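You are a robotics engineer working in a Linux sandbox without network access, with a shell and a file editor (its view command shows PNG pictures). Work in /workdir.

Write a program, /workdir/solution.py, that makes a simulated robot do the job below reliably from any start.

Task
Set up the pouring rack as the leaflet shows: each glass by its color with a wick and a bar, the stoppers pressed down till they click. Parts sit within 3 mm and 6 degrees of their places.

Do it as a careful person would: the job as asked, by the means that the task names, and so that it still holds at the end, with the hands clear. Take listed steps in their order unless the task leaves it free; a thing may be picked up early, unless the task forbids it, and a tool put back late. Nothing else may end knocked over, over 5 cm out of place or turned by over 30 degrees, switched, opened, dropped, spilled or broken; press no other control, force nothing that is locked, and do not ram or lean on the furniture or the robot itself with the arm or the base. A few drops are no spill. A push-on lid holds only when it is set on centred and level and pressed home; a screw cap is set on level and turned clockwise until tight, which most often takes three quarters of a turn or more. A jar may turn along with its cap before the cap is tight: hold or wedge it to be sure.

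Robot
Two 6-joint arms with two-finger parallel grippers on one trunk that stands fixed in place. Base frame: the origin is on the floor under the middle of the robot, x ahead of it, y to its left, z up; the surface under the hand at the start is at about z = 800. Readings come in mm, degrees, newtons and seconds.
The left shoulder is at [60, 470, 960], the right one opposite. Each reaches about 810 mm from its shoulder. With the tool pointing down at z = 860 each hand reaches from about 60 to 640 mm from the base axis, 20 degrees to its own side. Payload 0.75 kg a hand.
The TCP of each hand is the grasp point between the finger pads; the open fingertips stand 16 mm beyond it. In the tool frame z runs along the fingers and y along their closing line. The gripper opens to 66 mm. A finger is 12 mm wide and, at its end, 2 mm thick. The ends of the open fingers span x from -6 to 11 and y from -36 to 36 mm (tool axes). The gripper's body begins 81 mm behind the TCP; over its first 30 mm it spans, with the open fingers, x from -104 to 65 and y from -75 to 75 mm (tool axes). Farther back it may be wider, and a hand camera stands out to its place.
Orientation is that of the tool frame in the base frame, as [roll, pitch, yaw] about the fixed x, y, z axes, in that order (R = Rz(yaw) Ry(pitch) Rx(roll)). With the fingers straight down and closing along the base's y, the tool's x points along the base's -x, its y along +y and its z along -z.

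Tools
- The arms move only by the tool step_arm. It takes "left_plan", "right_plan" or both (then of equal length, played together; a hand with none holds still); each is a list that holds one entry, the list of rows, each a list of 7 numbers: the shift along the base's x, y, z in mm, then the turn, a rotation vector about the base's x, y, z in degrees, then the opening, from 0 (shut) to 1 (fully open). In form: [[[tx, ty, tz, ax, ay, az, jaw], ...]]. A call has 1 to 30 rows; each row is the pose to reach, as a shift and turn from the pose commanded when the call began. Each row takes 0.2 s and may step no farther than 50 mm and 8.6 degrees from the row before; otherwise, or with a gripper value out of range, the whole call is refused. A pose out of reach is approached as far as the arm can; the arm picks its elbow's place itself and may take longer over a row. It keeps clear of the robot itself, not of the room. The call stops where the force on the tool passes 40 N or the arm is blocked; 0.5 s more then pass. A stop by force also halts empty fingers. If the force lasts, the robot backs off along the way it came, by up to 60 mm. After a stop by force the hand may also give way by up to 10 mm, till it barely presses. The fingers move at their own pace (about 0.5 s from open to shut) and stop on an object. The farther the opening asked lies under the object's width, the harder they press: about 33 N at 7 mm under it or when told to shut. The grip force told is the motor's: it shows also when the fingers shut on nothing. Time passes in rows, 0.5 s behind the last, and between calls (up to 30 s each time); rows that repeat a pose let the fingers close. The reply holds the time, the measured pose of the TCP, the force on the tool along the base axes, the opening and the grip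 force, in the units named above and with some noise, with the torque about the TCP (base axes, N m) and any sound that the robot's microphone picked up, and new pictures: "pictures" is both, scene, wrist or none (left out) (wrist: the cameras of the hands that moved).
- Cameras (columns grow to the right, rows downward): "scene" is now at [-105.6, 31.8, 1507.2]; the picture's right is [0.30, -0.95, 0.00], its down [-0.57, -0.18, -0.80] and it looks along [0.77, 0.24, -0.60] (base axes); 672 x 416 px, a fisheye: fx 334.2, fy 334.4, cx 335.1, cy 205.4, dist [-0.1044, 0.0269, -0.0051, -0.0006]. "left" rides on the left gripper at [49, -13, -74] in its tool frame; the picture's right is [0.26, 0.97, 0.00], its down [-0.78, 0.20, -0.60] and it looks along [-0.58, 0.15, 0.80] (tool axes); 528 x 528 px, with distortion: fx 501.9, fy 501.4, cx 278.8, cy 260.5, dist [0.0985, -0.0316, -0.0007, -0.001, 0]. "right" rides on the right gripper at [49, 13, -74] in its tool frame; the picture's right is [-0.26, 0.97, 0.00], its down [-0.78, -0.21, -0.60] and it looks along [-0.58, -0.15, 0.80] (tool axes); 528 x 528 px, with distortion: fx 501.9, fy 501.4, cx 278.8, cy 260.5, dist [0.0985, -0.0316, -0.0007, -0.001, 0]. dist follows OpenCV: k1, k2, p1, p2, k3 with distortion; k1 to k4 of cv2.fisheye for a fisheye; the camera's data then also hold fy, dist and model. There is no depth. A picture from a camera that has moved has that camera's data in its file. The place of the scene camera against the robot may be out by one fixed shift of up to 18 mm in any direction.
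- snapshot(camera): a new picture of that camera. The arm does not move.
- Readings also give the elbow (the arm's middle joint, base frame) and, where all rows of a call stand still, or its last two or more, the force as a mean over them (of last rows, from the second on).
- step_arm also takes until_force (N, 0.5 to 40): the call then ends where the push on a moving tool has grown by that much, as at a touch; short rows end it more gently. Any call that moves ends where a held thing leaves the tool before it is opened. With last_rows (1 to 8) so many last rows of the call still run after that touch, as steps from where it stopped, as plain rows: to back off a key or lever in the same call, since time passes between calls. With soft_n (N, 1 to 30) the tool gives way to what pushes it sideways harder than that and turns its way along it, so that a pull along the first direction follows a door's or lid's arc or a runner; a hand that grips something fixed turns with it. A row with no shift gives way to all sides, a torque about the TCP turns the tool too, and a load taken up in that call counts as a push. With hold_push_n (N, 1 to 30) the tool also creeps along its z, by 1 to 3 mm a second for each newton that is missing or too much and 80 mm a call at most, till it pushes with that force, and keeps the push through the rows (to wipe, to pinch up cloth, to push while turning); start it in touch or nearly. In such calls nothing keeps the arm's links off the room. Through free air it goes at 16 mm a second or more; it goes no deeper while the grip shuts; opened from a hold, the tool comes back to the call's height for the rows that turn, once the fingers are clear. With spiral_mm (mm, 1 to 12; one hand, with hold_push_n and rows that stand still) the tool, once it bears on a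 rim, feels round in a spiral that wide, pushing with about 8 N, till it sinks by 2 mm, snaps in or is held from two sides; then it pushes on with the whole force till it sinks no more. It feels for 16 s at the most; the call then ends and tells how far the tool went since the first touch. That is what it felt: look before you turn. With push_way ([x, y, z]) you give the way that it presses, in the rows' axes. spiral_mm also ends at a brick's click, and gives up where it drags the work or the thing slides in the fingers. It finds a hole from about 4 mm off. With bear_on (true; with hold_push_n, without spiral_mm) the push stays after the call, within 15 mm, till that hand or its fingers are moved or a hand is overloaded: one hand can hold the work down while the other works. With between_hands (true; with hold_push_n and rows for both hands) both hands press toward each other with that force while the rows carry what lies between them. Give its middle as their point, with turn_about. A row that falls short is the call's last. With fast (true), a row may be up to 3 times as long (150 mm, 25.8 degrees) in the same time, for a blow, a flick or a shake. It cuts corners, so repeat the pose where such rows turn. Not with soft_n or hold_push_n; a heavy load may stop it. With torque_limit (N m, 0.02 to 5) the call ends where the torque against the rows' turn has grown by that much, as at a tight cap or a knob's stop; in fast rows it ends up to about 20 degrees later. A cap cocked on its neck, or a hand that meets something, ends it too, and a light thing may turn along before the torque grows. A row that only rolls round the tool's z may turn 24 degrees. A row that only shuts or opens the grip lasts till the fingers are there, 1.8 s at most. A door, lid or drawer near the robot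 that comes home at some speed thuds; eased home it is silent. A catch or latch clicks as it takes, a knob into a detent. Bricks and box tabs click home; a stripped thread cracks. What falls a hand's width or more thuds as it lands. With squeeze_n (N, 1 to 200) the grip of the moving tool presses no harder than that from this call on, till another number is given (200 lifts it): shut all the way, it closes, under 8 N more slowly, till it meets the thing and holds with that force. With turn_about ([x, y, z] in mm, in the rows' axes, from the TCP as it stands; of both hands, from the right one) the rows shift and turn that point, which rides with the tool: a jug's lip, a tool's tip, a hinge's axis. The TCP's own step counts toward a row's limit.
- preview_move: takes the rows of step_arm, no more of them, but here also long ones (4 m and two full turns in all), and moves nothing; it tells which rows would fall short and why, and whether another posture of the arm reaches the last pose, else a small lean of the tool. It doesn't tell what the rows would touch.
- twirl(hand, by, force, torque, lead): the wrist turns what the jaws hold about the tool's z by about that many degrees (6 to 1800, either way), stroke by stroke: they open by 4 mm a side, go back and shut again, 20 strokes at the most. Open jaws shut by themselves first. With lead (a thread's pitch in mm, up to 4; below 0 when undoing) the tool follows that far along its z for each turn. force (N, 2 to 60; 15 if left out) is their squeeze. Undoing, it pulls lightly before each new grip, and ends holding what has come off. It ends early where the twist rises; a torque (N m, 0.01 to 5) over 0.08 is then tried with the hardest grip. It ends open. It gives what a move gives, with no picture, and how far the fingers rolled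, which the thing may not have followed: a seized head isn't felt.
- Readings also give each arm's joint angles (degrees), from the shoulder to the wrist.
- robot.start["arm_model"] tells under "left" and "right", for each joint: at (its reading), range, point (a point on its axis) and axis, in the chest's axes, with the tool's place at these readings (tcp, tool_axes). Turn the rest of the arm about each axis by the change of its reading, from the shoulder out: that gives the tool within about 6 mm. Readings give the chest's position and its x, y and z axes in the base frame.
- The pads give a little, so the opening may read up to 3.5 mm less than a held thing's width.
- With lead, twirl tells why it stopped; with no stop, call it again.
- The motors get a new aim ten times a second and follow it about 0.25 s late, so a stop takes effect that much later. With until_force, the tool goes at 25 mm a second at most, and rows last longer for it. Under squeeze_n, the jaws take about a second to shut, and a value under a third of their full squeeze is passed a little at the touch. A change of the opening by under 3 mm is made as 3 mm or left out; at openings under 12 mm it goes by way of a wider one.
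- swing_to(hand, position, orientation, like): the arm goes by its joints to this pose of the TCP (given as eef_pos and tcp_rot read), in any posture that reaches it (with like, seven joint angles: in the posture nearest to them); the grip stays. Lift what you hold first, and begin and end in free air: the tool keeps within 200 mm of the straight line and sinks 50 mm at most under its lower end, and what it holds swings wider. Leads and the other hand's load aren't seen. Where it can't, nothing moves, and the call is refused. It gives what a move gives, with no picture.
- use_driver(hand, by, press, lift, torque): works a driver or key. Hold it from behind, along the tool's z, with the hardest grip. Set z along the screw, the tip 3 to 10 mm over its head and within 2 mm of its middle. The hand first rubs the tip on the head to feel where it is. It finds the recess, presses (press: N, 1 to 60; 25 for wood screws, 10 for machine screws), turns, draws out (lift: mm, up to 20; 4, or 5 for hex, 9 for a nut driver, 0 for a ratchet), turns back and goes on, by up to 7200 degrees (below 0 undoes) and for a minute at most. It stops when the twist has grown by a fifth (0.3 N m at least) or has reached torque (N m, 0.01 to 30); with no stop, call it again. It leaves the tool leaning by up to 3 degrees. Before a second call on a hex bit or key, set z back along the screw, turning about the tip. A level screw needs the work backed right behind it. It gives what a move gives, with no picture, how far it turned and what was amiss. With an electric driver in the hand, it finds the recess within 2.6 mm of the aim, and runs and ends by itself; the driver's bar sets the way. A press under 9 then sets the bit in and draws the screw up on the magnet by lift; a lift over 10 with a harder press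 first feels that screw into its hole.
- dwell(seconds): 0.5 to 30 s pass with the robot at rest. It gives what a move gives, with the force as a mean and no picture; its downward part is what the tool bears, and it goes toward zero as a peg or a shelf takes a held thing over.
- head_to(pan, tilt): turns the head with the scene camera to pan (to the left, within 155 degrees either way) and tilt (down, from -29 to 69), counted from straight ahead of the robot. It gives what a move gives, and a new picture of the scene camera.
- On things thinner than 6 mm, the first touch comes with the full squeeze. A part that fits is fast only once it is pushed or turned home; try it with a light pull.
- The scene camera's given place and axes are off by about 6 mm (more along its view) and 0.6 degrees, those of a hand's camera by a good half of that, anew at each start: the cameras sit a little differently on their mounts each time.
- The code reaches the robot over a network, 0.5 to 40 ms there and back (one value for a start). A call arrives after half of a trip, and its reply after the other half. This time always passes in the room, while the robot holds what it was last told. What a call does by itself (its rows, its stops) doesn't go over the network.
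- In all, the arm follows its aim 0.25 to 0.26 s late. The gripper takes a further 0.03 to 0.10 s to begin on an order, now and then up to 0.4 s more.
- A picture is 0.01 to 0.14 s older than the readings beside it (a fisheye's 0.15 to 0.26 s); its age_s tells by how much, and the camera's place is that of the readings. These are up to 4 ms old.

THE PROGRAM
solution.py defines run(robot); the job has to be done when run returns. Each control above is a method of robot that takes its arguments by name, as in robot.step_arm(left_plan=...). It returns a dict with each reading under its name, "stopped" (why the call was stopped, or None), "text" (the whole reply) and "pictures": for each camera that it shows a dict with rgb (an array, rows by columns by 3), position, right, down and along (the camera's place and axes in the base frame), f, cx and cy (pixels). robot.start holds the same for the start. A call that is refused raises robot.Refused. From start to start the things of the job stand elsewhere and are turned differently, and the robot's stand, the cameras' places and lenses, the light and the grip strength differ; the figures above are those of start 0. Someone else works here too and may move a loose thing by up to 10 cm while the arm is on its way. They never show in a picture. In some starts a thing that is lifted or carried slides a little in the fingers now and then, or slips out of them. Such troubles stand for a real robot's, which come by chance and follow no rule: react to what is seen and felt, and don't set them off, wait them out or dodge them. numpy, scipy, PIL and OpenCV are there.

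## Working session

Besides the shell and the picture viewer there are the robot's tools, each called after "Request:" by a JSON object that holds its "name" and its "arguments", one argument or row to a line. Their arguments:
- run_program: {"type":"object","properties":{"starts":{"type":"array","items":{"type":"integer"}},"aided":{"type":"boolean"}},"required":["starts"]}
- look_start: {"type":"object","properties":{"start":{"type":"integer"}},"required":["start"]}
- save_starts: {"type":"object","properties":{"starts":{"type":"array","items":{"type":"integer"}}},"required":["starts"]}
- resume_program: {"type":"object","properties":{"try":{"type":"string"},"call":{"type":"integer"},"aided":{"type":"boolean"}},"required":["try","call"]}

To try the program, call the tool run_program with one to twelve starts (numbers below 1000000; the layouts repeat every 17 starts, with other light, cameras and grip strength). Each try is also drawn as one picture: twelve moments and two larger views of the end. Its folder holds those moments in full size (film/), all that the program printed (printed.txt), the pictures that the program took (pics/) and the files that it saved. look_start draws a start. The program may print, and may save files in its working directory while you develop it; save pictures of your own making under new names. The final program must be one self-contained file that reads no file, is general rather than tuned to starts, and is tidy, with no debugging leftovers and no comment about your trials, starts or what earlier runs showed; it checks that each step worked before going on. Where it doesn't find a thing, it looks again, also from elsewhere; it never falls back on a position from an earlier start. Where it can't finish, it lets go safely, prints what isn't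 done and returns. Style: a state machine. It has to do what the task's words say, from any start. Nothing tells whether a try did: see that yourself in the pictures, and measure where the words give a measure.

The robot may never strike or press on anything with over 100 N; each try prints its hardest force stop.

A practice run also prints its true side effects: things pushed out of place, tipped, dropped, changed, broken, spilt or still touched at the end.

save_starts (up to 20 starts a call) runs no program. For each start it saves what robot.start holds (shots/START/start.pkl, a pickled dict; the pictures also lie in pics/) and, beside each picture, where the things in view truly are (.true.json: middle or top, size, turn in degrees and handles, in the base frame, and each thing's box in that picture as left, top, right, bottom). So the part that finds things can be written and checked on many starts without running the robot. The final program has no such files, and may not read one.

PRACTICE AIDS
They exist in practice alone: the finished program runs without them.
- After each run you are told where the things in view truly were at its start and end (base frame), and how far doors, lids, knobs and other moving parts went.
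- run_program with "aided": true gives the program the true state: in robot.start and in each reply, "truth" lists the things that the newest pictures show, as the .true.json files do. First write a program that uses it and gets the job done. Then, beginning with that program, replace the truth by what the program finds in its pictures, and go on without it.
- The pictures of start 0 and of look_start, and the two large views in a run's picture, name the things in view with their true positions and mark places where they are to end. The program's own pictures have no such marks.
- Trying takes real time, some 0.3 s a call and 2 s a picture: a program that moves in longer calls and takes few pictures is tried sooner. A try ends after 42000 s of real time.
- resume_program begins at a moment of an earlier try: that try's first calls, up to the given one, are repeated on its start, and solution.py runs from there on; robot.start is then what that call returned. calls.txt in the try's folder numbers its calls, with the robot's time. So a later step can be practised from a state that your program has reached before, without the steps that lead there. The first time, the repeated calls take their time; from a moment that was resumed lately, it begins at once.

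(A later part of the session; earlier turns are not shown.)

```bash
cd /workdir && cat src/55_find.py src/60_plan.py
```

```text
# ------------------------------------------------------------------------------- finding things

def find_rack(view, centre, reach, yaws, levels=(TABLE,), spread=(4, 4, 8, 0.1, 0.1, 3)):
    guess = scan(view, RACK, levels, centre, reach, yaws, step=3)[0][1]
    return Fit(RACK, guess, doubt(spread), [view])


def find_mat(view, centre):
    """The mat near a point: roughly by its green, then by its edges."""
    ground = np.moveaxis(np.mgrid[-280:281:5, -340:341:5, 0:1], 0, -1)[:, :, 0] + [*centre, TABLE]
    red, green, _ = np.moveaxis(view.shade(view.project(ground)), -1, 0)
    share = cv2.blur(np.clip(green - red, -0.1, 0.1), (64, 41))[20:-20, 32:-32]
    centre = ground[20:-20, 32:-32][np.unravel_index(share.argmax(), share.shape)]
    guesses = [scan(view, MAT, [TABLE], centre + aside * Y, 21, range(-20, 21, 2), step=3)[0] for aside in (-42, 0, 42)]
    return Fit(MAT, max(guesses, key=lambda guess: guess[0])[1], doubt([4, 4, 0.1, 0.1, 0.1, 2]), [view])


def unsure(kind, T, shift, lean, turn, pivot=None):
    """The covariance of a resting part that may be off by a shift, and lean or be turned about a point of it."""
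    frame = pose(kind.shape.centre if pivot is None else pivot, T[:3, :3].T)
    return doubt([shift, shift, min(shift, 3), lean, lean, 0 if kind.round and tilt(T) < 10 else turn], frame)


def showing(views, shape, T, things, share=0.5):
    return [view for view in views if view.shows(view.pose, apply(T, shape.skin[::3]), things).mean() > share]


def colour(views, points, things):
    colours = np.vstack([view.colours(points, things) for view in views])
    return np.median(colours, 0) if len(colours) else np.full(3, np.nan)


def streak(views, T, things):
    """The share of a wick at T that differs from what is on either side of it."""
    ridge = np.concatenate([view.ridge(apply(T, WICK.swatch), 4, things) for view in views])
    return ridge.sum() / (len(ridge) + 3)


def hints(bench, views, kind, rests):
    """Poses, best first, at which the views may show a part of this kind on the table, a mat or the rack."""
    found, height = [], TABLE + MAT_THICKNESS
    for view, rest in itertools.product(views, rests):
        eye, axis = view.pose[:3, 3], view.pose[:3, 2]
        centre = eye + axis * (height + 25 - eye[2]) / min(axis[2], -0.5)
        for score, T in scan(view, kind.shape, [height], centre, 180, kind.yaws(rest), rest, count=8):
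            sight = apply(T, kind.shape.centre[None])[0] - eye
            for level in set(bench.level(ring(T[:3, 3], 8, 5)[:, :3])):
                at = shifted(T, sight * (level - height) / sight[2])
                if kind is WICK:
                    found.append((score + streak([view], at, ()), at))
                elif not kind.tint or kind.tint(*colour([view], apply(at, kind.swatch), ())):
                    found.append((score, at))
    return [T for _, T in sorted(found, key=lambda hint: -hint[0])]


def strays(bench, views, kind):
    """Poses of lost parts: where they were and, for those that stood above the rack, near there at the same height."""
    poses = [part.pose for part in bench.lost if part.kind is kind]
    return poses + [T for was in poses if was[2, 3] > TABLE + RACK_TOP + 20 and tilt(was) < 15 for view in views[:4]
                    for _, T in scan(view, kind.shape, [was[2, 3]], was[:2, 3], 30, kind.yaws(np.eye(4)))]


def merit(bench, kind, fit, things):
    """How well a fit shows such a part.

    A wick has to show as a streak, and a bar has to be pale. A stopper has to be red all over, and
    not sunk in what it rests on. The marker's edges are faint, but its stick is redder than its plate.
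    """
    if not fit.matched or kind is GLASS:
        return fit.matched
    if kind is WICK:
        return fit.matched - max(0.6 - streak(fit.views, fit.pose, things), 0)
    swatch = apply(fit.pose, kind.swatch)
    if kind is BAR:
        return fit.matched + (0.08 if kind.tint(*colour(fit.views, swatch, things)) else -0.3)
    if kind is MARKER:
        stick = apply(fit.pose, np.outer(np.arange(12, 46, 3), Z))
        wood, plate = (colour(fit.views, points, things) + 5 for points in (stick, swatch))
        return fit.matched + 0.12 - 0.25 * (wood[0] / wood[2] < 1.1 * plate[0] / plate[2])
    colours = np.vstack([view.colours(swatch, things) for view in fit.views])
    sunk = bench.level(fit.pose[None, :3, 3])[0] - apply(fit.pose, kind.shape.skin)[:, 2].min()
    red = kind.tint(*colours.T).sum() / (len(colours) + 1)
    return fit.matched + red - 0.85 - 0.03 * np.clip(sunk - 1.5, 0, 3) - 0.08 * (tilt(fit.pose) > 135)


def best_fit(bench, kind, T, views, things):
    """The best match near a pose and its merit, allowing for parts that lean and a stopper that rests in any way."""
    def best(guesses):
        fits = [Fit(kind.shape, guess, prior, views, things) for guess, prior in guesses]
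        return max(fits, key=lambda fit: merit(bench, kind, fit, things))

    guesses = [(T, unsure(kind, T, 3, 5, 5))]
    if kind is GLASS:
        guesses.append((T, unsure(kind, T, 3, 12, 5, RIM * Z)))
    if kind is WICK and bench.on_rack(Part(kind, T)):
        guesses.append((T, unsure(kind, T, 3, 12, 5, 0 * Z)))
    fit = best(guesses)
    for tilts, lean in (((0, 90, 180), 3), ((0, 90, 180), 3), ((35, 65, 120, 148), 9)) * (kind is STOPPER):
        sure = merit(bench, kind, fit, things)
        if lean > 3 and not 0.45 < sure < 0.85:
            break
        turned = [pose(apply(fit.pose, kind.shape.centre[None])[0], about(Z, yaw) @ about(Y, angle)) @ pose(-kind.shape.centre)
                  for angle in tilts for yaw in range(0, 360, 45 if angle % 180 else 360)]
        other = best((guess, unsure(kind, guess, 3, lean, 15)) for guess in turned)
        fit = other if merit(bench, kind, other, things) > sure + 0.05 * (lean > 3) else fit
    fit = Fit(kind.shape, fit.pose, unsure(kind, fit.pose, 1.5, 3, 5), views, things)
    return fit.pose, merit(bench, kind, fit, things) * (len(showing(views, kind.shape, fit.pose, things)) > 1)


def discover(bench, views, kind, rests):
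    """Adds to the bench such missing parts of a kind as the views show: clear ones at once, then the best of the rest."""
    tried, doubtful = [], []

    def vacant(T, overlap):
        centre = apply(T, kind.shape.centre[None])
        return bench.in_front(centre)[0] and all(
            kind.shape.gap(inv(where) @ T[None], shape, 5)[0] > -overlap
            and norm(apply(where, shape.centre[None]) - centre) > 13
            for shape, where in bench.solids() if not (kind is BAR and shape is WICK.shape))

    def accept(T):
        if bench.missing()[kind] and vacant(T, 3.5) and not bench.phantom(kind, T):
            part = Part(kind, T)
            part.colour = colour(views, apply(T, kind.swatch), bench.solids()) if kind is GLASS else None
            bench.parts.append(part)

    for T in strays(bench, views, kind) + hints(bench, views, kind, rests):
        if not bench.missing()[kind] or len(tried) > 40:
            break
        if any(norm((T - other)[:3, 3]) < 7 and T[:3, 2] @ other[:3, 2] > 0.9 for other in tried):
            continue
        if vacant(T, 6) and len(seen := showing(views, kind.shape, T, bench.solids())) > 1:
            tried.append(T)
            T, sure = best_fit(bench, kind, T, seen, bench.solids())
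            if sure > 0.76:
                accept(T)
            elif sure > 0.62:
                doubtful.append((sure, T))
    for _, T in sorted(doubtful, key=lambda pair: -pair[0]):
        accept(T)


def take_stock(bench, views, fallen=False):
    """Brings the bench's loose parts up to date with some views; tells whether any had moved.

    Stoppers may always have fallen over, other parts once they are lost or if `fallen` says so.
    """
    moved = False
    for part in bench.loose():
        things, before = bench.solids(part), part.pose
        if seen := showing(views, part.shape, before, things, 0.7):
            fit = Fit(part.shape, before, unsure(part.kind, before, 3, 3, 4), seen, things)
            if fit.worst < 0.3 or fit.matched < 0.5 and len(seen) > 1 and part.kind is not MARKER:
                bench.lose(part)
                moved = True
            elif len(seen) > 1:
                part.pose = fit.pose
                moved |= norm(apply(fit.pose - before, part.shape.centre[None])) > 6
    for kind in bench.missing():
        discover(bench, views, kind, kind.rests[:1])
    for kind in bench.missing():
        if fallen or kind is STOPPER or any(part.kind is kind for part in bench.lost):
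            discover(bench, views, kind, kind.rests[1:])
    taken = [part.seat for part in bench.parts if part.kind is GLASS]
    if glasses := [part for part in bench.parts if part.kind is GLASS and not part.seat]:
        seats = [seat for seat in SEATS if seat not in taken]
        hues, dots = (np.diff(np.log(np.array(colours) + 10)) for colours in
                      ([glass.colour for glass in glasses], [bench.dots[seat] for seat in seats]))
        for i, j in zip(*linear_sum_assignment(norm(hues[:, None] - dots, axis=-1) ** 2)):
            glasses[i].seat = seats[j]
    return moved


# ---------------------------------------------------------------------------------- planning

class Move:
    """One carry: an arm takes a part by a grip and sets it down at a pose, which may be a place in the rack."""

    def __init__(self, arm, part, grip, turn, to, place):
        self.arm, self.part, self.grip, self.turn, self.to, self.place = arm, part, grip, turn, to, place
        self.attempts = 0


class Planner:
    """Chooses grips, ways and viewpoints that are within the arms' reach and clear of the things."""

    RELAY = 2.5

    def __init__(self, bench, arms):
        self.bench, self.arms = bench, arms
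        self.setbacks = Counter()

    def rate(self, arm, part, T, holds, grip):
        """The cost of having the part at T, for each of its like turns and each of some tool poses in its frame."""
        tools = (T @ part.kind.turns)[:, None] @ holds
        q = arm.cal.joints(tools)
        slant = arm.kin.way_down(q) * 18
        costs = np.maximum(arm.strain(q), arm.strain(arm.cal.joints(shifted(tools, slant + 45 * Z))))
        things, left = self.bench.obstacles(part), np.isfinite(costs)
        costs[left] += 0.2 * crowding(tools[left], [(fingers(round(grip.width)), np.eye(4), 0.3)], things)
        bodies = [(HAND, np.eye(4), 7), (fingers(round(grip.opening)), np.eye(4), 1.2)]
        for share, height in ((0, 0), (1, 0), (0.3, 0), (0.6, 0), (1, 25), (0, 35)):
            left = np.isfinite(costs)
            passed = shifted(tools, share * slant + height * Z)[left]
            costs[left] += 0.28 * crowding(passed, bodies, [(part.shape, T), *things])
            costs[left] += 0.28 * crowding(passed, [(knuckles(round(grip.opening)), np.eye(4), 4)], things)
        return costs

    def table(self, part, T):
        """The costs of having the part at T, by arm, like turn and grip."""
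        grips = part.kind.grips
        costs = np.zeros((len(self.arms), len(part.kind.turns), len(grips)))
        for opening in {grip.opening for grip in grips}:
            which = [i for i, grip in enumerate(grips) if grip.opening == opening]
            for row, arm in zip(costs, self.arms):
                row[:, which] = self.rate(arm, part, T, np.array([grips[i].pose for i in which]), grips[which[0]])
        return costs

    def source(self, part):
        part.pose = self.bench.rested(part)
        setbacks = [[self.setbacks[part, arm, grip] for grip in part.kind.grips] for arm in self.arms]
        return self.table(part, part.pose) + np.array(setbacks)[:, None]

    def target(self, part, place):
        faults = [[grip.fault + self.setbacks[place, arm, grip] for grip in part.kind.grips] for arm in self.arms]
        return self.table(part, self.bench.rack @ place.local).min(1) + faults

    def relays(self, part):
        """Poses to put a part down at on its way: first those that both arms reach, then roomy ones."""
        spots, room = self.bench.free_spots(part)
        reach = np.array([norm((spots - arm.kin.shoulder)[:, :2], axis=1) for arm in self.arms])
        near = reach[np.argmin([norm(part.centre - arm.kin.shoulder) for arm in self.arms])]
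        for costs in (reach.max(0) - np.minimum(room, 50), abs(near - 430) / 3 - np.minimum(room, 110)):
            for _ in range(min(4, len(spots))):
                spot = spots[costs.argmin()]
                costs = costs + 1e3 * (norm(spots - spot, axis=1) < 35)
                for rest in part.kind.rests[:1 + (tilt(part.pose) > 25)]:
                    yield from upright(spot, part.kind.yaws(rest, 45)) @ rest

    def first_move(self, part, source, place, target):
        """The first move on a part's cheapest way to a place, given the costs at both ends; by relays if need be."""
        stops = [(self.bench.rack @ place.local, place, target, 0.0)]
        if (source.min(1) + target).min() > self.RELAY + 3:
            relays = [(T, self.table(part, T).min(1)) for T in self.relays(part)]
            for _ in range(2):
                onward = np.min([costs + rest for _, _, costs, rest in stops], 0)
                stops += [(T, None, costs, (costs + onward).min() + self.RELAY) for T, costs in relays]
        totals = np.array([source + costs[:, None] + rest for _, _, costs, rest in stops])
        stop, arm, turn, grip = np.unravel_index(totals.argmin(), totals.shape)
        if np.isfinite(totals.min()):
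            return Move(self.arms[arm], part, part.kind.grips[grip], part.kind.turns[turn], *stops[stop][:2])

    def next_move(self, parts, places):
        """A move toward filling one of the places with one of the parts; the hardest places come first."""
        sources = [self.source(part) for part in parts]
        targets = [self.target(parts[0], place) for place in places]
        costs = np.array([[min((source.min(1) + target).min(), 2 * self.RELAY + source.min() + target.min(), 50)
                           if part.seat in (None, place.seat) else 1e3 for target, place in zip(targets, places)]
                          for source, part in zip(sources, parts)])
        pairs = zip(*linear_sum_assignment(costs))
        for i, j in sorted(pairs, key=lambda pair: sources[pair[0]].min() - 0.5 * min(targets[pair[1]].min(), 9)):
            if move := self.first_move(parts[i], sources[i], places[j], targets[j]):
                parts[i].seat = parts[i].seat or places[j].seat
                return move

    def aside(self, part):
        """A move that takes a part out of the way."""
        source = self.source(part)
        for T in reversed(list(self.relays(part))):
            totals = source + self.table(part, T).min(1)[:, None]
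            arm, turn, grip = np.unravel_index(totals.argmin(), totals.shape)
            if np.isfinite(totals.min()) and norm(T[:3, 3] - part.pose[:3, 3]) > 50:
                return Move(self.arms[arm], part, part.kind.grips[grip], part.kind.turns[turn], T, None)

    def clearing(self, parts, places):
        """A move that takes aside the part that keeps all of some parts from their places."""
        for other in sorted(self.bench.loose(), key=lambda other: min(norm(other.centre - part.centre) for part in parts)):
            other.held = True
            helps = other not in parts and self.next_move(parts, places)
            other.held = False
            if helps and (move := self.aside(other)):
                return move

    def like_turn(self, move, T):
        """Of the poses like T, the best one at which to set down the part as it is held; or None."""
        costs = self.rate(move.arm, move.part, T, inv(move.arm.hold)[None], move.grip)[:, 0]
        return T @ move.part.kind.turns[costs.argmin()] if np.isfinite(costs.min()) else None

    def bodies(self, arm, least):
        shapes = [(HAND, np.eye(4)), (fingers(round(arm.width)), np.eye(4)), *arm.load]
        return [(shape, T, least) for shape, T in shapes]

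    def unease(self, arm, tools, least):
        """The cost of tool poses in free air."""
        costs = arm.strain(arm.cal.joints(tools))
        left = np.isfinite(costs)
        costs[left] += 0.5 * crowding(tools[left], self.bodies(arm, least), self.bench.obstacles())
        return costs

    def way(self, arm, T):
        """Joint readings that lead straight up, over the things and straight down to a tool pose; or None."""
        things, heights = self.bench.obstacles(), np.array([0, 30, 60, 100, 150, 210.0])
        ups, downs = (np.array([end, *arm.raised(end, heights[1:])]) for end in (arm.tool, T))
        for i, j in sorted(itertools.product(range(len(heights)), repeat=2), key=lambda pair: heights[list(pair)].sum()):
            start, end = arm.cal.joints(ups[i]), arm.cal.joints(downs[j])
            tools = arm.cal.tool(np.linspace(start, end, int(abs(end - start).max() / 1.5) + 2))
            far = np.min([norm(tools[:, :3, 3] - stop[:3, 3], axis=1) for stop in (arm.tool, T)], 0) > 70
            if all(np.isfinite(crowding(poses, self.bodies(arm, least), things)).all()
                   for poses, least in ((tools[far], 24), (tools[~far], 8))):
                return [*arm.straight(*ups[:i + 1], step=16), *arm.swing(start, end),
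                        *arm.straight(*downs[j::-1], step=16)]

    def vantages(self, arm, around, points, things):
        """Two tool poses above `around` that show some points well, from different sides; the nearer one last."""
        offsets = np.mgrid[-44:45:22, -44:45:22, 25:126:25].reshape(3, -1).T
        tools = shifted(around, offsets)
        costs = self.unease(arm, tools, 9) + norm(offsets, axis=1) / 45
        tools, costs = tools[np.isfinite(costs)], costs[np.isfinite(costs)]
        if len(tools) < 2:
            return []
        cameras, points = tools @ arm.cal.mount(), points[::len(points) // 50 + 1]
        shown = Lens(arm.picture, arm.riders).shows(cameras, points, things, border=25).mean(1)
        costs += 6 * (1 - shown / max(shown.max(), 0.01))
        sights = unit(cameras[:, :3, 3] - points.mean(0))
        parallax = np.degrees(norm(sights[:, None] - sights, axis=-1))
        pairs = 1.3 * costs + costs[:, None] + 4 * np.exp(-(parallax / 13) ** 2)
        return tools[list(np.unravel_index(pairs.argmin(), pairs.shape))]

    def outlooks(self, arm, aim, distances, leans):
        """Tool poses that have a point in the upper, free half of the picture; their postures and costs."""
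        distance, lean, azimuth = np.array(list(itertools.product(distances, leans, range(0, 360, 15)))).T
        R, camera = pointing(azimuth, lean), arm.cal.mount()
        tools = pose(aim - np.einsum("nij,nj->ni", R, apply(camera, np.outer(distance, [0, -0.17, 1]))), R)
        costs = self.unease(arm, tools, 20)
        left = np.isfinite(costs)
        return tools[left], arm.cal.joints(tools[left]), costs[left]

    def rack_views(self, arm, count):
        """Postures, as unlike as may be, from which the arm sees the rack; in a handy order."""
        aim = self.bench.rack[:3, 3] + RACK_TOP * Z
        _, q, costs = self.outlooks(arm, aim, (210, 250, 300), (-20, -5, 10, 25, 40))
        q, chosen = q[costs < max(2, np.median(costs))], [arm.q]
        for _ in range(count):
            chosen.append(q[norm((q[:, None] - chosen) / [1, 1, 1, 1.3, 1, 3], axis=-1).min(1).argmax()])
        return in_order(arm, chosen[1:])

    def tour(self, arm, spots, distance):
        """Tool poses from which all that stands on these spots is seen three times."""
        aims = spots[np.linspace(0, len(spots) - 1, 14).astype(int)]
        outlooks = [self.outlooks(arm, aim, (distance, distance + 50), (0, 18, 35)) for aim in aims]
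        tools, q, costs = map(np.concatenate, zip(*outlooks))
        cameras, points = tools @ arm.cal.mount(), np.vstack([spots, spots + 90 * Z])
        shown = Lens(arm.picture, arm.riders).shows(cameras, points, border=25)
        shown &= norm(points - cameras[:, None, :3, 3], axis=-1) < distance + 100
        shown = shown.reshape(len(q), 2, -1)
        shown = np.c_[shown[:, 0], shown.all(1)]
        wanted, chosen = np.full(len(points), 3), []
        while len(q) and len(chosen) < 14:
            gains = shown @ np.maximum(wanted, 0) ** 2 / (1 + 0.15 * costs)
            best = gains.argmax()
            if gains[best] < 0.06 * len(points):
                break
            chosen.append(q[best])
            wanted -= shown[best]
            shown[norm(cameras[:, :3, 3] - cameras[best, :3, 3], axis=1) < 50] = False
        return [arm.cal.tool(posture) for posture in in_order(arm, chosen)]


def in_order(arm, postures):
    """The postures, each followed by the nearest of those left."""
    ordered, left = [arm.q], list(postures)
    while left:
        ordered.append(left.pop(np.argmin([(abs(q - ordered[-1]) / arm.PACE).max() for q in left])))
    return np.array(ordered[1:])
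```

```bash
cd /workdir && cat src/70_job.py
```

```text
# ------------------------------------------------------------------------------------- the job

class Job:
    """The state machine. Each state is a method that returns the next one; Trouble leads to `recover`."""

    PATIENCE, TIME_LIMIT = 30, 4000
    GOOD_SHIFT, GOOD_HEIGHT, GOOD_TURN = 2.3, 3.0, 4.5

    def __init__(self, robot):
        self.robot = robot
        self.arms = [Arm(robot, side) for side in ("left", "right")]
        self.bench, self.steps = Bench(), leaflet_steps()
        self.planner = Planner(self.bench, self.arms)
        self.arm = self.move = self.failed = self.doubted = None
        self.troubles, self.dead_ends, self.inspected = 0, 0, False
        self.suspects, self.amiss = [], set()

    def run(self):
        state = self.overview
        while state:
            try:
                state = state()
            except (Trouble, self.robot.Refused, ValueError, IndexError) as trouble:
                print(f"{state.__name__}: {trouble}")
                self.failed, self.troubles = state, self.troubles + 1
                state = self.recover if self.troubles < self.PATIENCE + 5 and state != self.finish else None
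        undone = [str(place) for step in self.steps for place in step if not place.part or place in self.amiss]
        print("Not done: " + ", ".join(undone) if undone else "The rack is set up.")

    # ---- moving and looking

    def travel(self, T):
        if not (way := self.planner.way(self.arm, T)):
            raise Trouble(f"the {self.arm.side} arm has no free way")
        self.arm.follow(way)

    def use(self, arm):
        """Parks the arm that was at work, unless it goes on."""
        if self.arm and self.arm is not arm:
            self.travel(self.arm.parking)
        self.arm = arm

    def open_wide(self):
        """Opens the fingers all the way, after rising to where there is room for that."""
        arm, heights = self.arm, np.arange(0, 151, 25)
        if arm.opening < FULL_OPENING:
            bodies = [(fingers(round(FULL_OPENING)), np.eye(4), 10)]
            room = np.isfinite(crowding(arm.raised(arm.tool, heights), bodies, self.bench.obstacles()))
            if room.argmax():
                arm.rise(heights[room.argmax()])
            arm.grip(FULL_OPENING)

    def looks_from(self, tools):
        """The views from those of some tool poses that there is a way to."""
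        for T in tools:
            if way := self.planner.way(self.arm, T):
                self.arm.follow(way)
                yield self.arm.look()

    def look_at(self, points, around, *but):
        """Two close views of some points, from above the tool pose `around`."""
        views = list(self.looks_from(self.planner.vantages(self.arm, around, points, self.bench.solids(*but))))
        if len(views) < 2:
            raise Trouble(f"the {self.arm.side} arm has no place to look from")
        return views

    def look_over(self, arm, spots, distance=300):
        """Views of all that stands on some spots."""
        self.use(arm)
        self.open_wide()
        return list(self.looks_from(self.planner.tour(arm, spots[self.bench.in_front(spots)], distance)))

    def look_at_rack(self, count):
        return self.looks_from(map(self.arm.cal.tool, self.planner.rack_views(self.arm, count)))

    def refit(self, part, views, shift, lean, tipping=False):
        """Looks for a part of the rack near where it was last seen, and with `tipping` also as tipped on its foot."""
        kind, T, things = part.kind, part.pose, self.bench.solids(part)
        fit = Fit(kind.shape, T, unsure(kind, T, shift, lean, 4), views, things)
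        if tipping:
            tipped = Fit(kind.shape, T, unsure(kind, T, 1, 7, 4, 0 * Z), views, things)
            fit = tipped if tipped.matched > fit.matched + 0.06 else fit
        if fit.matched > 0.45:
            part.pose = fit.pose
        return fit.matched > 0.45

    def steer(self, point, target, leeway):
        """Brings a point of the held part down on a target, and checks by a look that it is there."""
        arm, move = self.arm, self.move
        self.travel(pose(target + 30 * Z, move.to[:3, :3]) @ pose(-point) @ inv(arm.hold))
        for tries in range(5):
            hold = arm.hold
            arm.close_in(arm.held(point), target, (move.to @ inv(hold))[:3, :3], 18)
            arm.look()
            if norm(untwist(inv(hold) @ arm.hold)) > 7:
                raise Trouble(f"the {arm.part} has slid in the fingers")
            if norm(arm.off(arm.held(point), target)[:2]) < leeway + 0.15 * tries:
                return
        raise Trouble(f"the {arm.part} does not come over its place")

    def left(self):
        """How far the held part still has to sink."""
        return -self.arm.off(self.arm.held(0 * Z), self.move.to[:3, 3])[2]

    def misfit(self, part, T):
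        """How a part is off a pose, if by too much."""
        centre = pose(part.shape.centre)
        error = min(untwist(inv(T @ part.kind.turns @ centre) @ part.pose @ centre), key=lambda error: norm(error[3:]))
        shift, height, turn = norm(error[:2]), abs(error[2]), norm(error[3:])
        if shift > self.GOOD_SHIFT or height > self.GOOD_HEIGHT or turn > self.GOOD_TURN:
            return f"is off by {np.hypot(shift, height):.1f} mm and {turn:.1f} degrees"

    # ---- states

    def overview(self):
        """Finds the rack, the mats and the leaflet with the head's camera."""
        for arm in (*self.arms, None):
            self.use(arm)
        for pan, tilt_ in ((0, 48), (-12, 54), (12, 42)):
            picture = self.robot.head_to(pan=pan, tilt=tilt_)["pictures"]["scene"]
            view = View(picture, camera_pose(picture))
            rack = find_rack(view, (400, -40), 240, range(0, 360, 4))
            view.pose[2, 3] += TABLE - rack.pose[2, 3]
            mats = [find_mat(view, rack.pose[:2, 3] + [0, side * 300]) for side in (1, -1)]
            leaflet = Fit(LEAFLET, shifted(mats[1].pose, [130, 25, 0]), doubt([15, 25, 0.1, 0.1, 1, 4]), [view])
            if min(fit.matched for fit in (rack, *mats, leaflet)) > 0.5:
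                self.bench.rack, self.bench.leaflet, *self.bench.mats = (
                    upright([*fit.pose[:2, 3], TABLE], heading(fit.pose[:3, 0])) for fit in (rack, leaflet, *mats))
                return self.calibrate
        raise Trouble("the rack and the mats are not found")

    def calibrate(self):
        """Each arm learns from pictures of the rack where its tool truly is. They show the dots' colours, too."""
        rack = self.bench.rack
        for arm in reversed(self.arms):
            self.use(arm)
            views = []
            for view in self.look_at_rack(12):
                doubtful = 1 + 4 * (len(arm.cal.sightings) < 3)
                fit = find_rack(view, rack[:2, 3], 15 * doubtful, heading(rack[:3, 0]) + np.arange(-6, 7, 3),
                                TABLE + np.arange(-doubtful, doubtful + 1) * 7, (4, 4, 6, 2, 2, 2))
                if fit.matched > 0.55:
                    arm.cal.add(arm.q, rack, inv(view.pose) @ fit.pose, fit.covariance)
                    view.pose = rack @ inv(fit.pose) @ view.pose
                    views.append(view)
            if len(views) < 7:
                raise Trouble(f"the {arm.side} hand's camera does not show the rack")
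        self.bench.dots = {seat: colour(views, apply(rack, ring(np.r_[at, RACK_TOP], 4, 2)[:, :3]), ())
                           for seat, at in DOTS.items()}
        return self.survey

    def survey(self):
        """Looks over both mats for the parts."""
        mats, views = self.bench.mats, []
        for i, arm in enumerate(self.arms):
            tour = self.look_over(arm, apply(mats[i], np.mgrid[-160:161:40, -220:221:40, 4:5].reshape(3, -1).T))
            mats[i] = Fit(MAT, mats[i], doubt([4, 4, 1, 0.2, 0.2, 1]), tour).pose
            views += tour
        take_stock(self.bench, views)
        return self.choose

    def search(self):
        """Looks for missing parts where they were last seen and all over, then again from nearer; or gives them up."""
        bench = self.bench
        areas = [(mat[:3, 3], 280) for mat in bench.mats] + [(bench.rack[:3, 3], 220)]
        kinds = [part.centre for part in bench.lost or bench.parts if part.kind in bench.missing()]
        areas.sort(key=lambda area: norm(area[0] - (kinds[-1] if kinds else bench.mats[1][:3, 3])))
        areas = [(part.centre, 120) for part in bench.lost] + areas
        for distance, (centre, radius) in itertools.product((280, 200), areas):
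            grid = np.mgrid[-1:1:11j, -1:1:11j, 0:1].reshape(3, -1).T
            spots = np.r_[centre[:2], TABLE + 4] + radius * grid[norm(grid, axis=1) < 1.1]
            arm = min(self.arms, key=lambda arm: norm(centre - arm.kin.shoulder))
            take_stock(bench, self.look_over(arm, spots, distance), fallen=distance < 280)
            if not bench.missing() or self.arm.clock > self.TIME_LIMIT:
                break
        bench.written_off += bench.missing()
        return self.choose

    def audit(self):
        """Finds the rack anew, and counts as lost what is no longer seen in the seat that is in doubt."""
        bench, place, self.doubted = self.bench, self.doubted, None
        self.open_wide()
        views, yaws = list(self.look_at_rack(5)), heading(bench.rack[:3, 0]) + np.arange(-40, 41, 4)
        fits = [Fit(RACK, find_rack(view, bench.rack[:2, 3], 120, yaws).pose, doubt([2, 2, 1, 0.1, 0.1, 1]), views)
                for view in views]
        if fits and (fit := max(fits, key=lambda fit: fit.matched)).matched > 0.45:
            moved = upright([*fit.pose[:2, 3], TABLE], heading(fit.pose[:3, 0])) @ inv(bench.rack)
            bench.rack = moved @ bench.rack
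            for part in bench.parts:
                part.pose = moved @ part.pose if part.place else part.pose
        above = []
        while place := place.below:
            above.append(place)
            if place.part and not self.refit(place.part, views, 3, 4, tipping=True):
                bench.lose(place.part)
                while above:
                    above.pop().vacate()
        return self.choose

    def choose(self):
        """Decides on the next move, in the leaflet's order. What lies amiss on the rack comes first."""
        bench, planner, self.move = self.bench, self.planner, None
        if self.troubles >= self.PATIENCE or self.arm.clock > self.TIME_LIMIT:
            return self.finish
        if self.doubted:
            return self.audit
        if bench.missing():
            return self.search
        bench.lost.clear()
        if self.suspects:
            self.move = self.suspects.pop().move
            return self.verify
        places = next(filter(None, ([place for place in step if not place.part] for step in self.steps)), None)
        if not places:
            return self.finish if self.inspected else self.inspect
        parts = [part for part in bench.loose() if part.kind is places[0].kind]
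        for part in sorted(filter(bench.on_rack, bench.loose()), key=lambda part: -part.centre[2]):
            self.move = self.move or (part in parts and planner.next_move([part], places)) or planner.aside(part)
        if parts and not self.move:
            self.move = planner.next_move(parts, places) or planner.clearing(parts, places)
        if self.move:
            return self.locate
        self.dead_ends += 1
        for part in parts:
            bench.lose(part)
        return self.search if parts and self.dead_ends < 3 else self.finish

    def locate(self):
        """Looks closely at the part, and sees whether anything has been moved."""
        move, part = self.move, self.move.part
        self.use(move.arm)
        self.open_wide()
        views = self.look_at(apply(part.pose, part.shape.skin), part.pose @ move.turn @ move.grip.pose, part)
        return self.choose if take_stock(self.bench, views) else self.pick

    def pick(self):
        """Takes a last look at the part, grips it, lifts it and checks that it is in the fingers."""
        arm, part, grip, things = self.arm, self.move.part, self.move.grip, self.bench.solids(self.move.part)
        T = self.bench.rested(part) @ self.move.turn @ grip.pose
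        arm.grip(grip.opening)
        self.travel(shifted(T, 40 * Z))
        if views := showing([arm.look()], part.shape, part.pose, things, 0.3):
            fit = Fit(part.shape, part.pose, unsure(part.kind, part.pose, 1.5, 1, 2), views, things)
            if fit.matched < 0.3 or norm((fit.pose - part.pose)[:2, 3]) > 4:
                self.bench.lose(part)
                return self.choose
        tips = apply(T, FINGERTIPS[None])[0]
        for leeway in (1.8, 2.2, 3.5):
            arm.close_in(FINGERTIPS, tips, T[:3, :3], 18)
            if arm.push > arm.TOUCH:
                raise Trouble(f"the fingers touch something on their way to the {part}")
            if norm(arm.off(FINGERTIPS, tips)) < leeway:
                break
        else:
            raise Trouble(f"the fingers do not get to the {part}")
        arm.grip(0)
        if arm.width < 1:
            self.bench.empty_grips.append((part.kind, part.pose))
        if not grip.fits(arm.width):
            raise Trouble(f"the fingers shut to {arm.width} mm on the {part}")
        arm.part, part.held = part, True
        arm.hold = arm.taken = inv(grip.pose @ twist(untwist(inv(T) @ arm.tool) * [1, 0, 1, 0, 1, 0]))
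        arm.sounds.clear()
        if self.move.place and self.move.place.pinned:
            return self.slide
        arm.rise(50 if self.bench.on_rack(part) else 35)
        arm.look()
        return self.carry

    def carry(self):
        """Takes the part to above its place, and measures that anew by the rack or by the seat's glass."""
        arm, move, bench = self.arm, self.move, self.bench
        kind, place = arm.part.kind, move.place
        if (T := self.planner.like_turn(move, move.to)) is None:
            return self.put_down
        move.to = T
        if not place:
            return self.insert
        around, self.doubted = shifted(T @ inv(arm.hold), kind.start * Z), place
        if place.below:
            glass = place.under(GLASS).part
            points = np.vstack([ring(RIM * Z, 25, 8)[:, :3], np.outer(np.arange(70, 106 if kind is not WICK else 0), Z)])
            views = self.look_at(apply(glass.pose, points), around, glass, place.under(WICK).part)
            if not self.refit(glass, views, 1.5, 0.3):
                raise Trouble(f"the {glass} is not seen in the rack")
            move.to[:3, 3] = apply(glass.pose, (place.local[2, 3] - RACK_FLOOR) * Z[None])[0]
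        else:
            points = ring((RACK_TOP - RACK_FLOOR) * Z, 25 if place.seat else 6, 2)[:, :3]
            views = self.look_at(apply(T, points), around, RACK)
            fit = Fit(RACK, bench.rack, doubt([2, 2, 1, 0.1, 0.1, 0.5]), views, bench.solids(RACK))
            if fit.matched < 0.45:
                raise Trouble("the rack is not seen")
            move.to[:3, 3] = (fit.pose @ place.local)[:3, 3]
        if kind.mouth is not None and not self.refit(place.under(WICK).part, views, 1, 1.5):
            raise Trouble(f"the {place.under(WICK)} is not seen")
        self.doubted = None
        return self.probe if kind is MARKER else self.insert if kind.mouth is None else self.thread

    def thread(self):
        """Sets the hole of a bar or a stopper on the wick's tip."""
        arm, move, kind = self.arm, self.move, self.arm.part.kind
        tip = apply(move.place.under(WICK).part.pose, WICK_LENGTH * Z[None])[0]
        self.steer(kind.mouth, tip + 2 * Z, kind.leeway)
        arm.lower(arm.held(kind.mouth), tip - 9 * Z)
        if arm.off(arm.held(kind.mouth), tip)[2] < 5:
            raise Trouble(f"the {arm.part} does not go on the wick")
        return self.slide

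    def slide(self):
        """Slides the part down the wick; a bar again, if it does not come to lie centred."""
        arm, to, kind = self.arm, self.move.to, self.arm.part.kind
        for _ in range(3):
            arm.close_in(arm.held(0 * Z), to[:3, 3] + kind.entry * Z, (to @ inv(arm.hold))[:3, :3], 15)
            arm.lower(arm.held(0 * Z), to[:3, 3] + 1.2 * Z)
            if kind is STOPPER or norm(arm.off(arm.held(0 * Z), to[:3, 3])[:2]) < 1.4:
                break
        return self.seat

    def insert(self):
        """Brings the part to just above where it engages, and lowers it from there."""
        kind, move = self.arm.part.kind, self.move
        entry, leeway = (kind.entry, kind.leeway) if move.place else (4, 4)
        self.steer(0 * Z, move.to[:3, 3] + entry * Z, leeway)
        self.arm.lower(self.arm.held(0 * Z), move.to[:3, 3])
        return self.seat

    def probe(self):
        """Tries the marker's foot on its hole till it goes in, and then keeps its head over the hole.

        It swings in the fingers too easily to be slid over the rack. Later tries go a little to either side.
        """
        arm, floor = self.arm, self.move.to[:3, 3]
        for aside in (0, 0, 0, 1.2, -1.2, 0, 2.2, -2.2):
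            aim = floor + aside * unit(np.cross(arm.tool[:3, 1], Z))
            self.steer(0 * Z, aim + MARKER.entry * Z, MARKER.leeway)
            arm.lower(arm.held(0 * Z), aim + 8 * Z, step=3.2)
            arm.lower(arm.held(MARKER_HEAD), floor + MARKER_HEAD, step=3.2)
            if self.left() < 6.5:
                return self.seat
        raise Trouble("the marker does not go into its hole")

    def seat(self):
        """Presses a stopper till it clicks. Other parts have to be down; a glass that catches feels for its seat."""
        arm, move, kind = self.arm, self.move, self.arm.part.kind
        if move.place and kind is STOPPER:
            arm.press(33, lambda: "snap" in arm.sounds)
            arm.let_up()
            if "snap" not in arm.sounds:
                raise Trouble("the stopper does not click")
            return self.release
        arm.press(3 if kind is WICK else 4, lambda: self.left() < 2)
        if self.left() > 2.5 and move.place and kind is GLASS:
            arm.feel_in(3 + move.attempts)
        arm.let_up()
        if self.left() > 2.5:
            arm.look()
        if self.left() > (3.5 if move.place and kind in (GLASS, BAR) else 6.5):
            if not move.place:
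                self.bench.uneven.append(move.to[:3, 3])
            raise Trouble(f"the {arm.part} stops {self.left():.0f} mm above its place")
        return self.release

    def release(self):
        """Lets the part go and draws the fingers back."""
        arm, move, self.inspected = self.arm, self.move, False
        arm.part_with()
        if move.place:
            move.place.fill(move)
        arm.grip(move.grip.opening)
        arm.rise(45)
        return self.verify if move.place else self.choose

    def verify(self):
        """Checks that the part stays in its place, and that a bar is on its wick. Else it is to be set anew.

        A stopper that has clicked is fast on its wick; the bar under it is then only lifted and centred.
        """
        move, part, place = self.move, self.move.part, self.move.place
        self.amiss.add(place)
        self.use(move.arm)
        self.open_wide()
        views = self.look_at(apply(move.to, part.shape.skin), move.to @ move.grip.pose, part)
        part.pose = move.to
        seen = self.refit(part, views, 2, 3, tipping=True)
        wick = place.below.part if part.kind is BAR and not place.pinned else None
        fault = self.misfit(part, move.to) if seen else "is not seen in its place"
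        if wick and not fault and not (self.refit(wick, views, 1, 2) and norm((inv(wick.pose) @ part.pose)[:2, 3]) < 3):
            fault = "is not on its wick"
        if not fault or part.kind is STOPPER and seen:
            self.amiss.discard(place)
            return self.choose
        if part.kind is STOPPER or place.pinned:
            print(f"verify: the {place} {fault}")
            move.turn, move.attempts = np.eye(4), move.attempts + 1
            cost = self.planner.rate(move.arm, part, part.pose, move.grip.pose[None], move.grip)[0, 0]
            return self.pick if seen and move.attempts < 5 and np.isfinite(cost) else self.choose
        if not seen:
            self.bench.lose(part)
        place.vacate()
        self.doubted = place if wick else None
        raise Trouble(f"the {place} {fault}")

    def inspect(self):
        """Looks over the finished rack, as a later step may have pushed a bar or the marker."""
        bench, self.inspected = self.bench, True
        self.open_wide()
        views = list(self.look_at_rack(4))
        for view in views:
            fit = Fit(RACK, bench.rack, doubt([2, 2, 2, 0.5, 0.5, 0.5]), [view], bench.solids(RACK))
            view.pose = bench.rack @ inv(fit.pose) @ view.pose
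        for place in itertools.chain(*self.steps):
            if place.kind in (BAR, MARKER):
                if not self.refit(place.part, views, 3, 3, tipping=True) or self.misfit(place.part, bench.rack @ place.local):
                    self.suspects.append(place)
        return self.choose

    def put_down(self):
        """Finds a free spot for the part in the hand, so that it can be gripped anew."""
        arm, move = self.arm, self.move
        arm.part.pose = arm.tool @ arm.hold
        for T in self.planner.relays(arm.part):
            if (T := self.planner.like_turn(move, T)) is not None:
                move.to, move.place = T, None
                return self.insert
        return self.let_go

    def let_go(self):
        """Lowers the part over the roomiest free spot till it touches, however it is held, and opens the fingers."""
        arm, part = self.arm, self.arm.part
        spots, room = self.bench.free_spots(part)
        spot = spots[np.argmax(np.minimum(room, 90) - abs(norm(spots - arm.kin.shoulder, axis=1) - 450) / 3)]
        R = about(Z, heading(spot - arm.kin.shoulder) - arm.q[0]) @ arm.tool[:3, :3]
        lowest = min(apply(arm.hold, part.shape.skin), key=lambda point: (R @ point)[2])
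        self.travel(pose(spot + 40 * Z - R @ lowest, R))
        arm.close_in(lowest, spot + 12 * Z, R, 18)
        arm.lower(lowest, spot - 6 * Z)
        self.bench.lose(arm.part_with())
        arm.grip(FULL_OPENING)
        arm.rise(45)
        return self.choose

    def recover(self):
        """Backs off, sees whether the part is still in the hand, and decides how to go on."""
        arm, move = self.arm, self.move
        if arm and arm.part and (arm.part.kind is STOPPER and "snap" in arm.sounds or move.place and move.place.pinned):
            return self.release
        if arm and arm.part and not move.grip.fits(arm.width):
            self.bench.lose(arm.part_with())
        if arm:
            if move and not arm.part and arm.opening < move.grip.opening:
                arm.grip(move.grip.opening)
            arm.rise(45)
        if arm and arm.part:
            move.attempts += 2 if self.doubted and move.place else 1
            if move.attempts > 6 or self.troubles >= self.PATIENCE:
                return self.let_go
            if move.attempts < 4 and (move.place or self.failed != self.seat):
                arm.look()
                return self.carry
            self.planner.setbacks[move.place, arm, move.grip] += 3
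            return self.put_down
        if self.failed == self.release and move.place:
            return self.verify
        if not self.bench.parts:
            return self.overview if self.troubles < 3 else self.finish
        if move:
            self.planner.setbacks[move.part, arm, move.grip] += 3
            if move.part in self.bench.loose() and self.bench.phantom(move.part.kind, move.part.pose):
                self.bench.lose(move.part)
        return self.choose

    def finish(self):
        """Takes the hands clear."""
        self.use(None)


def run(robot):
    Job(robot).run()
```

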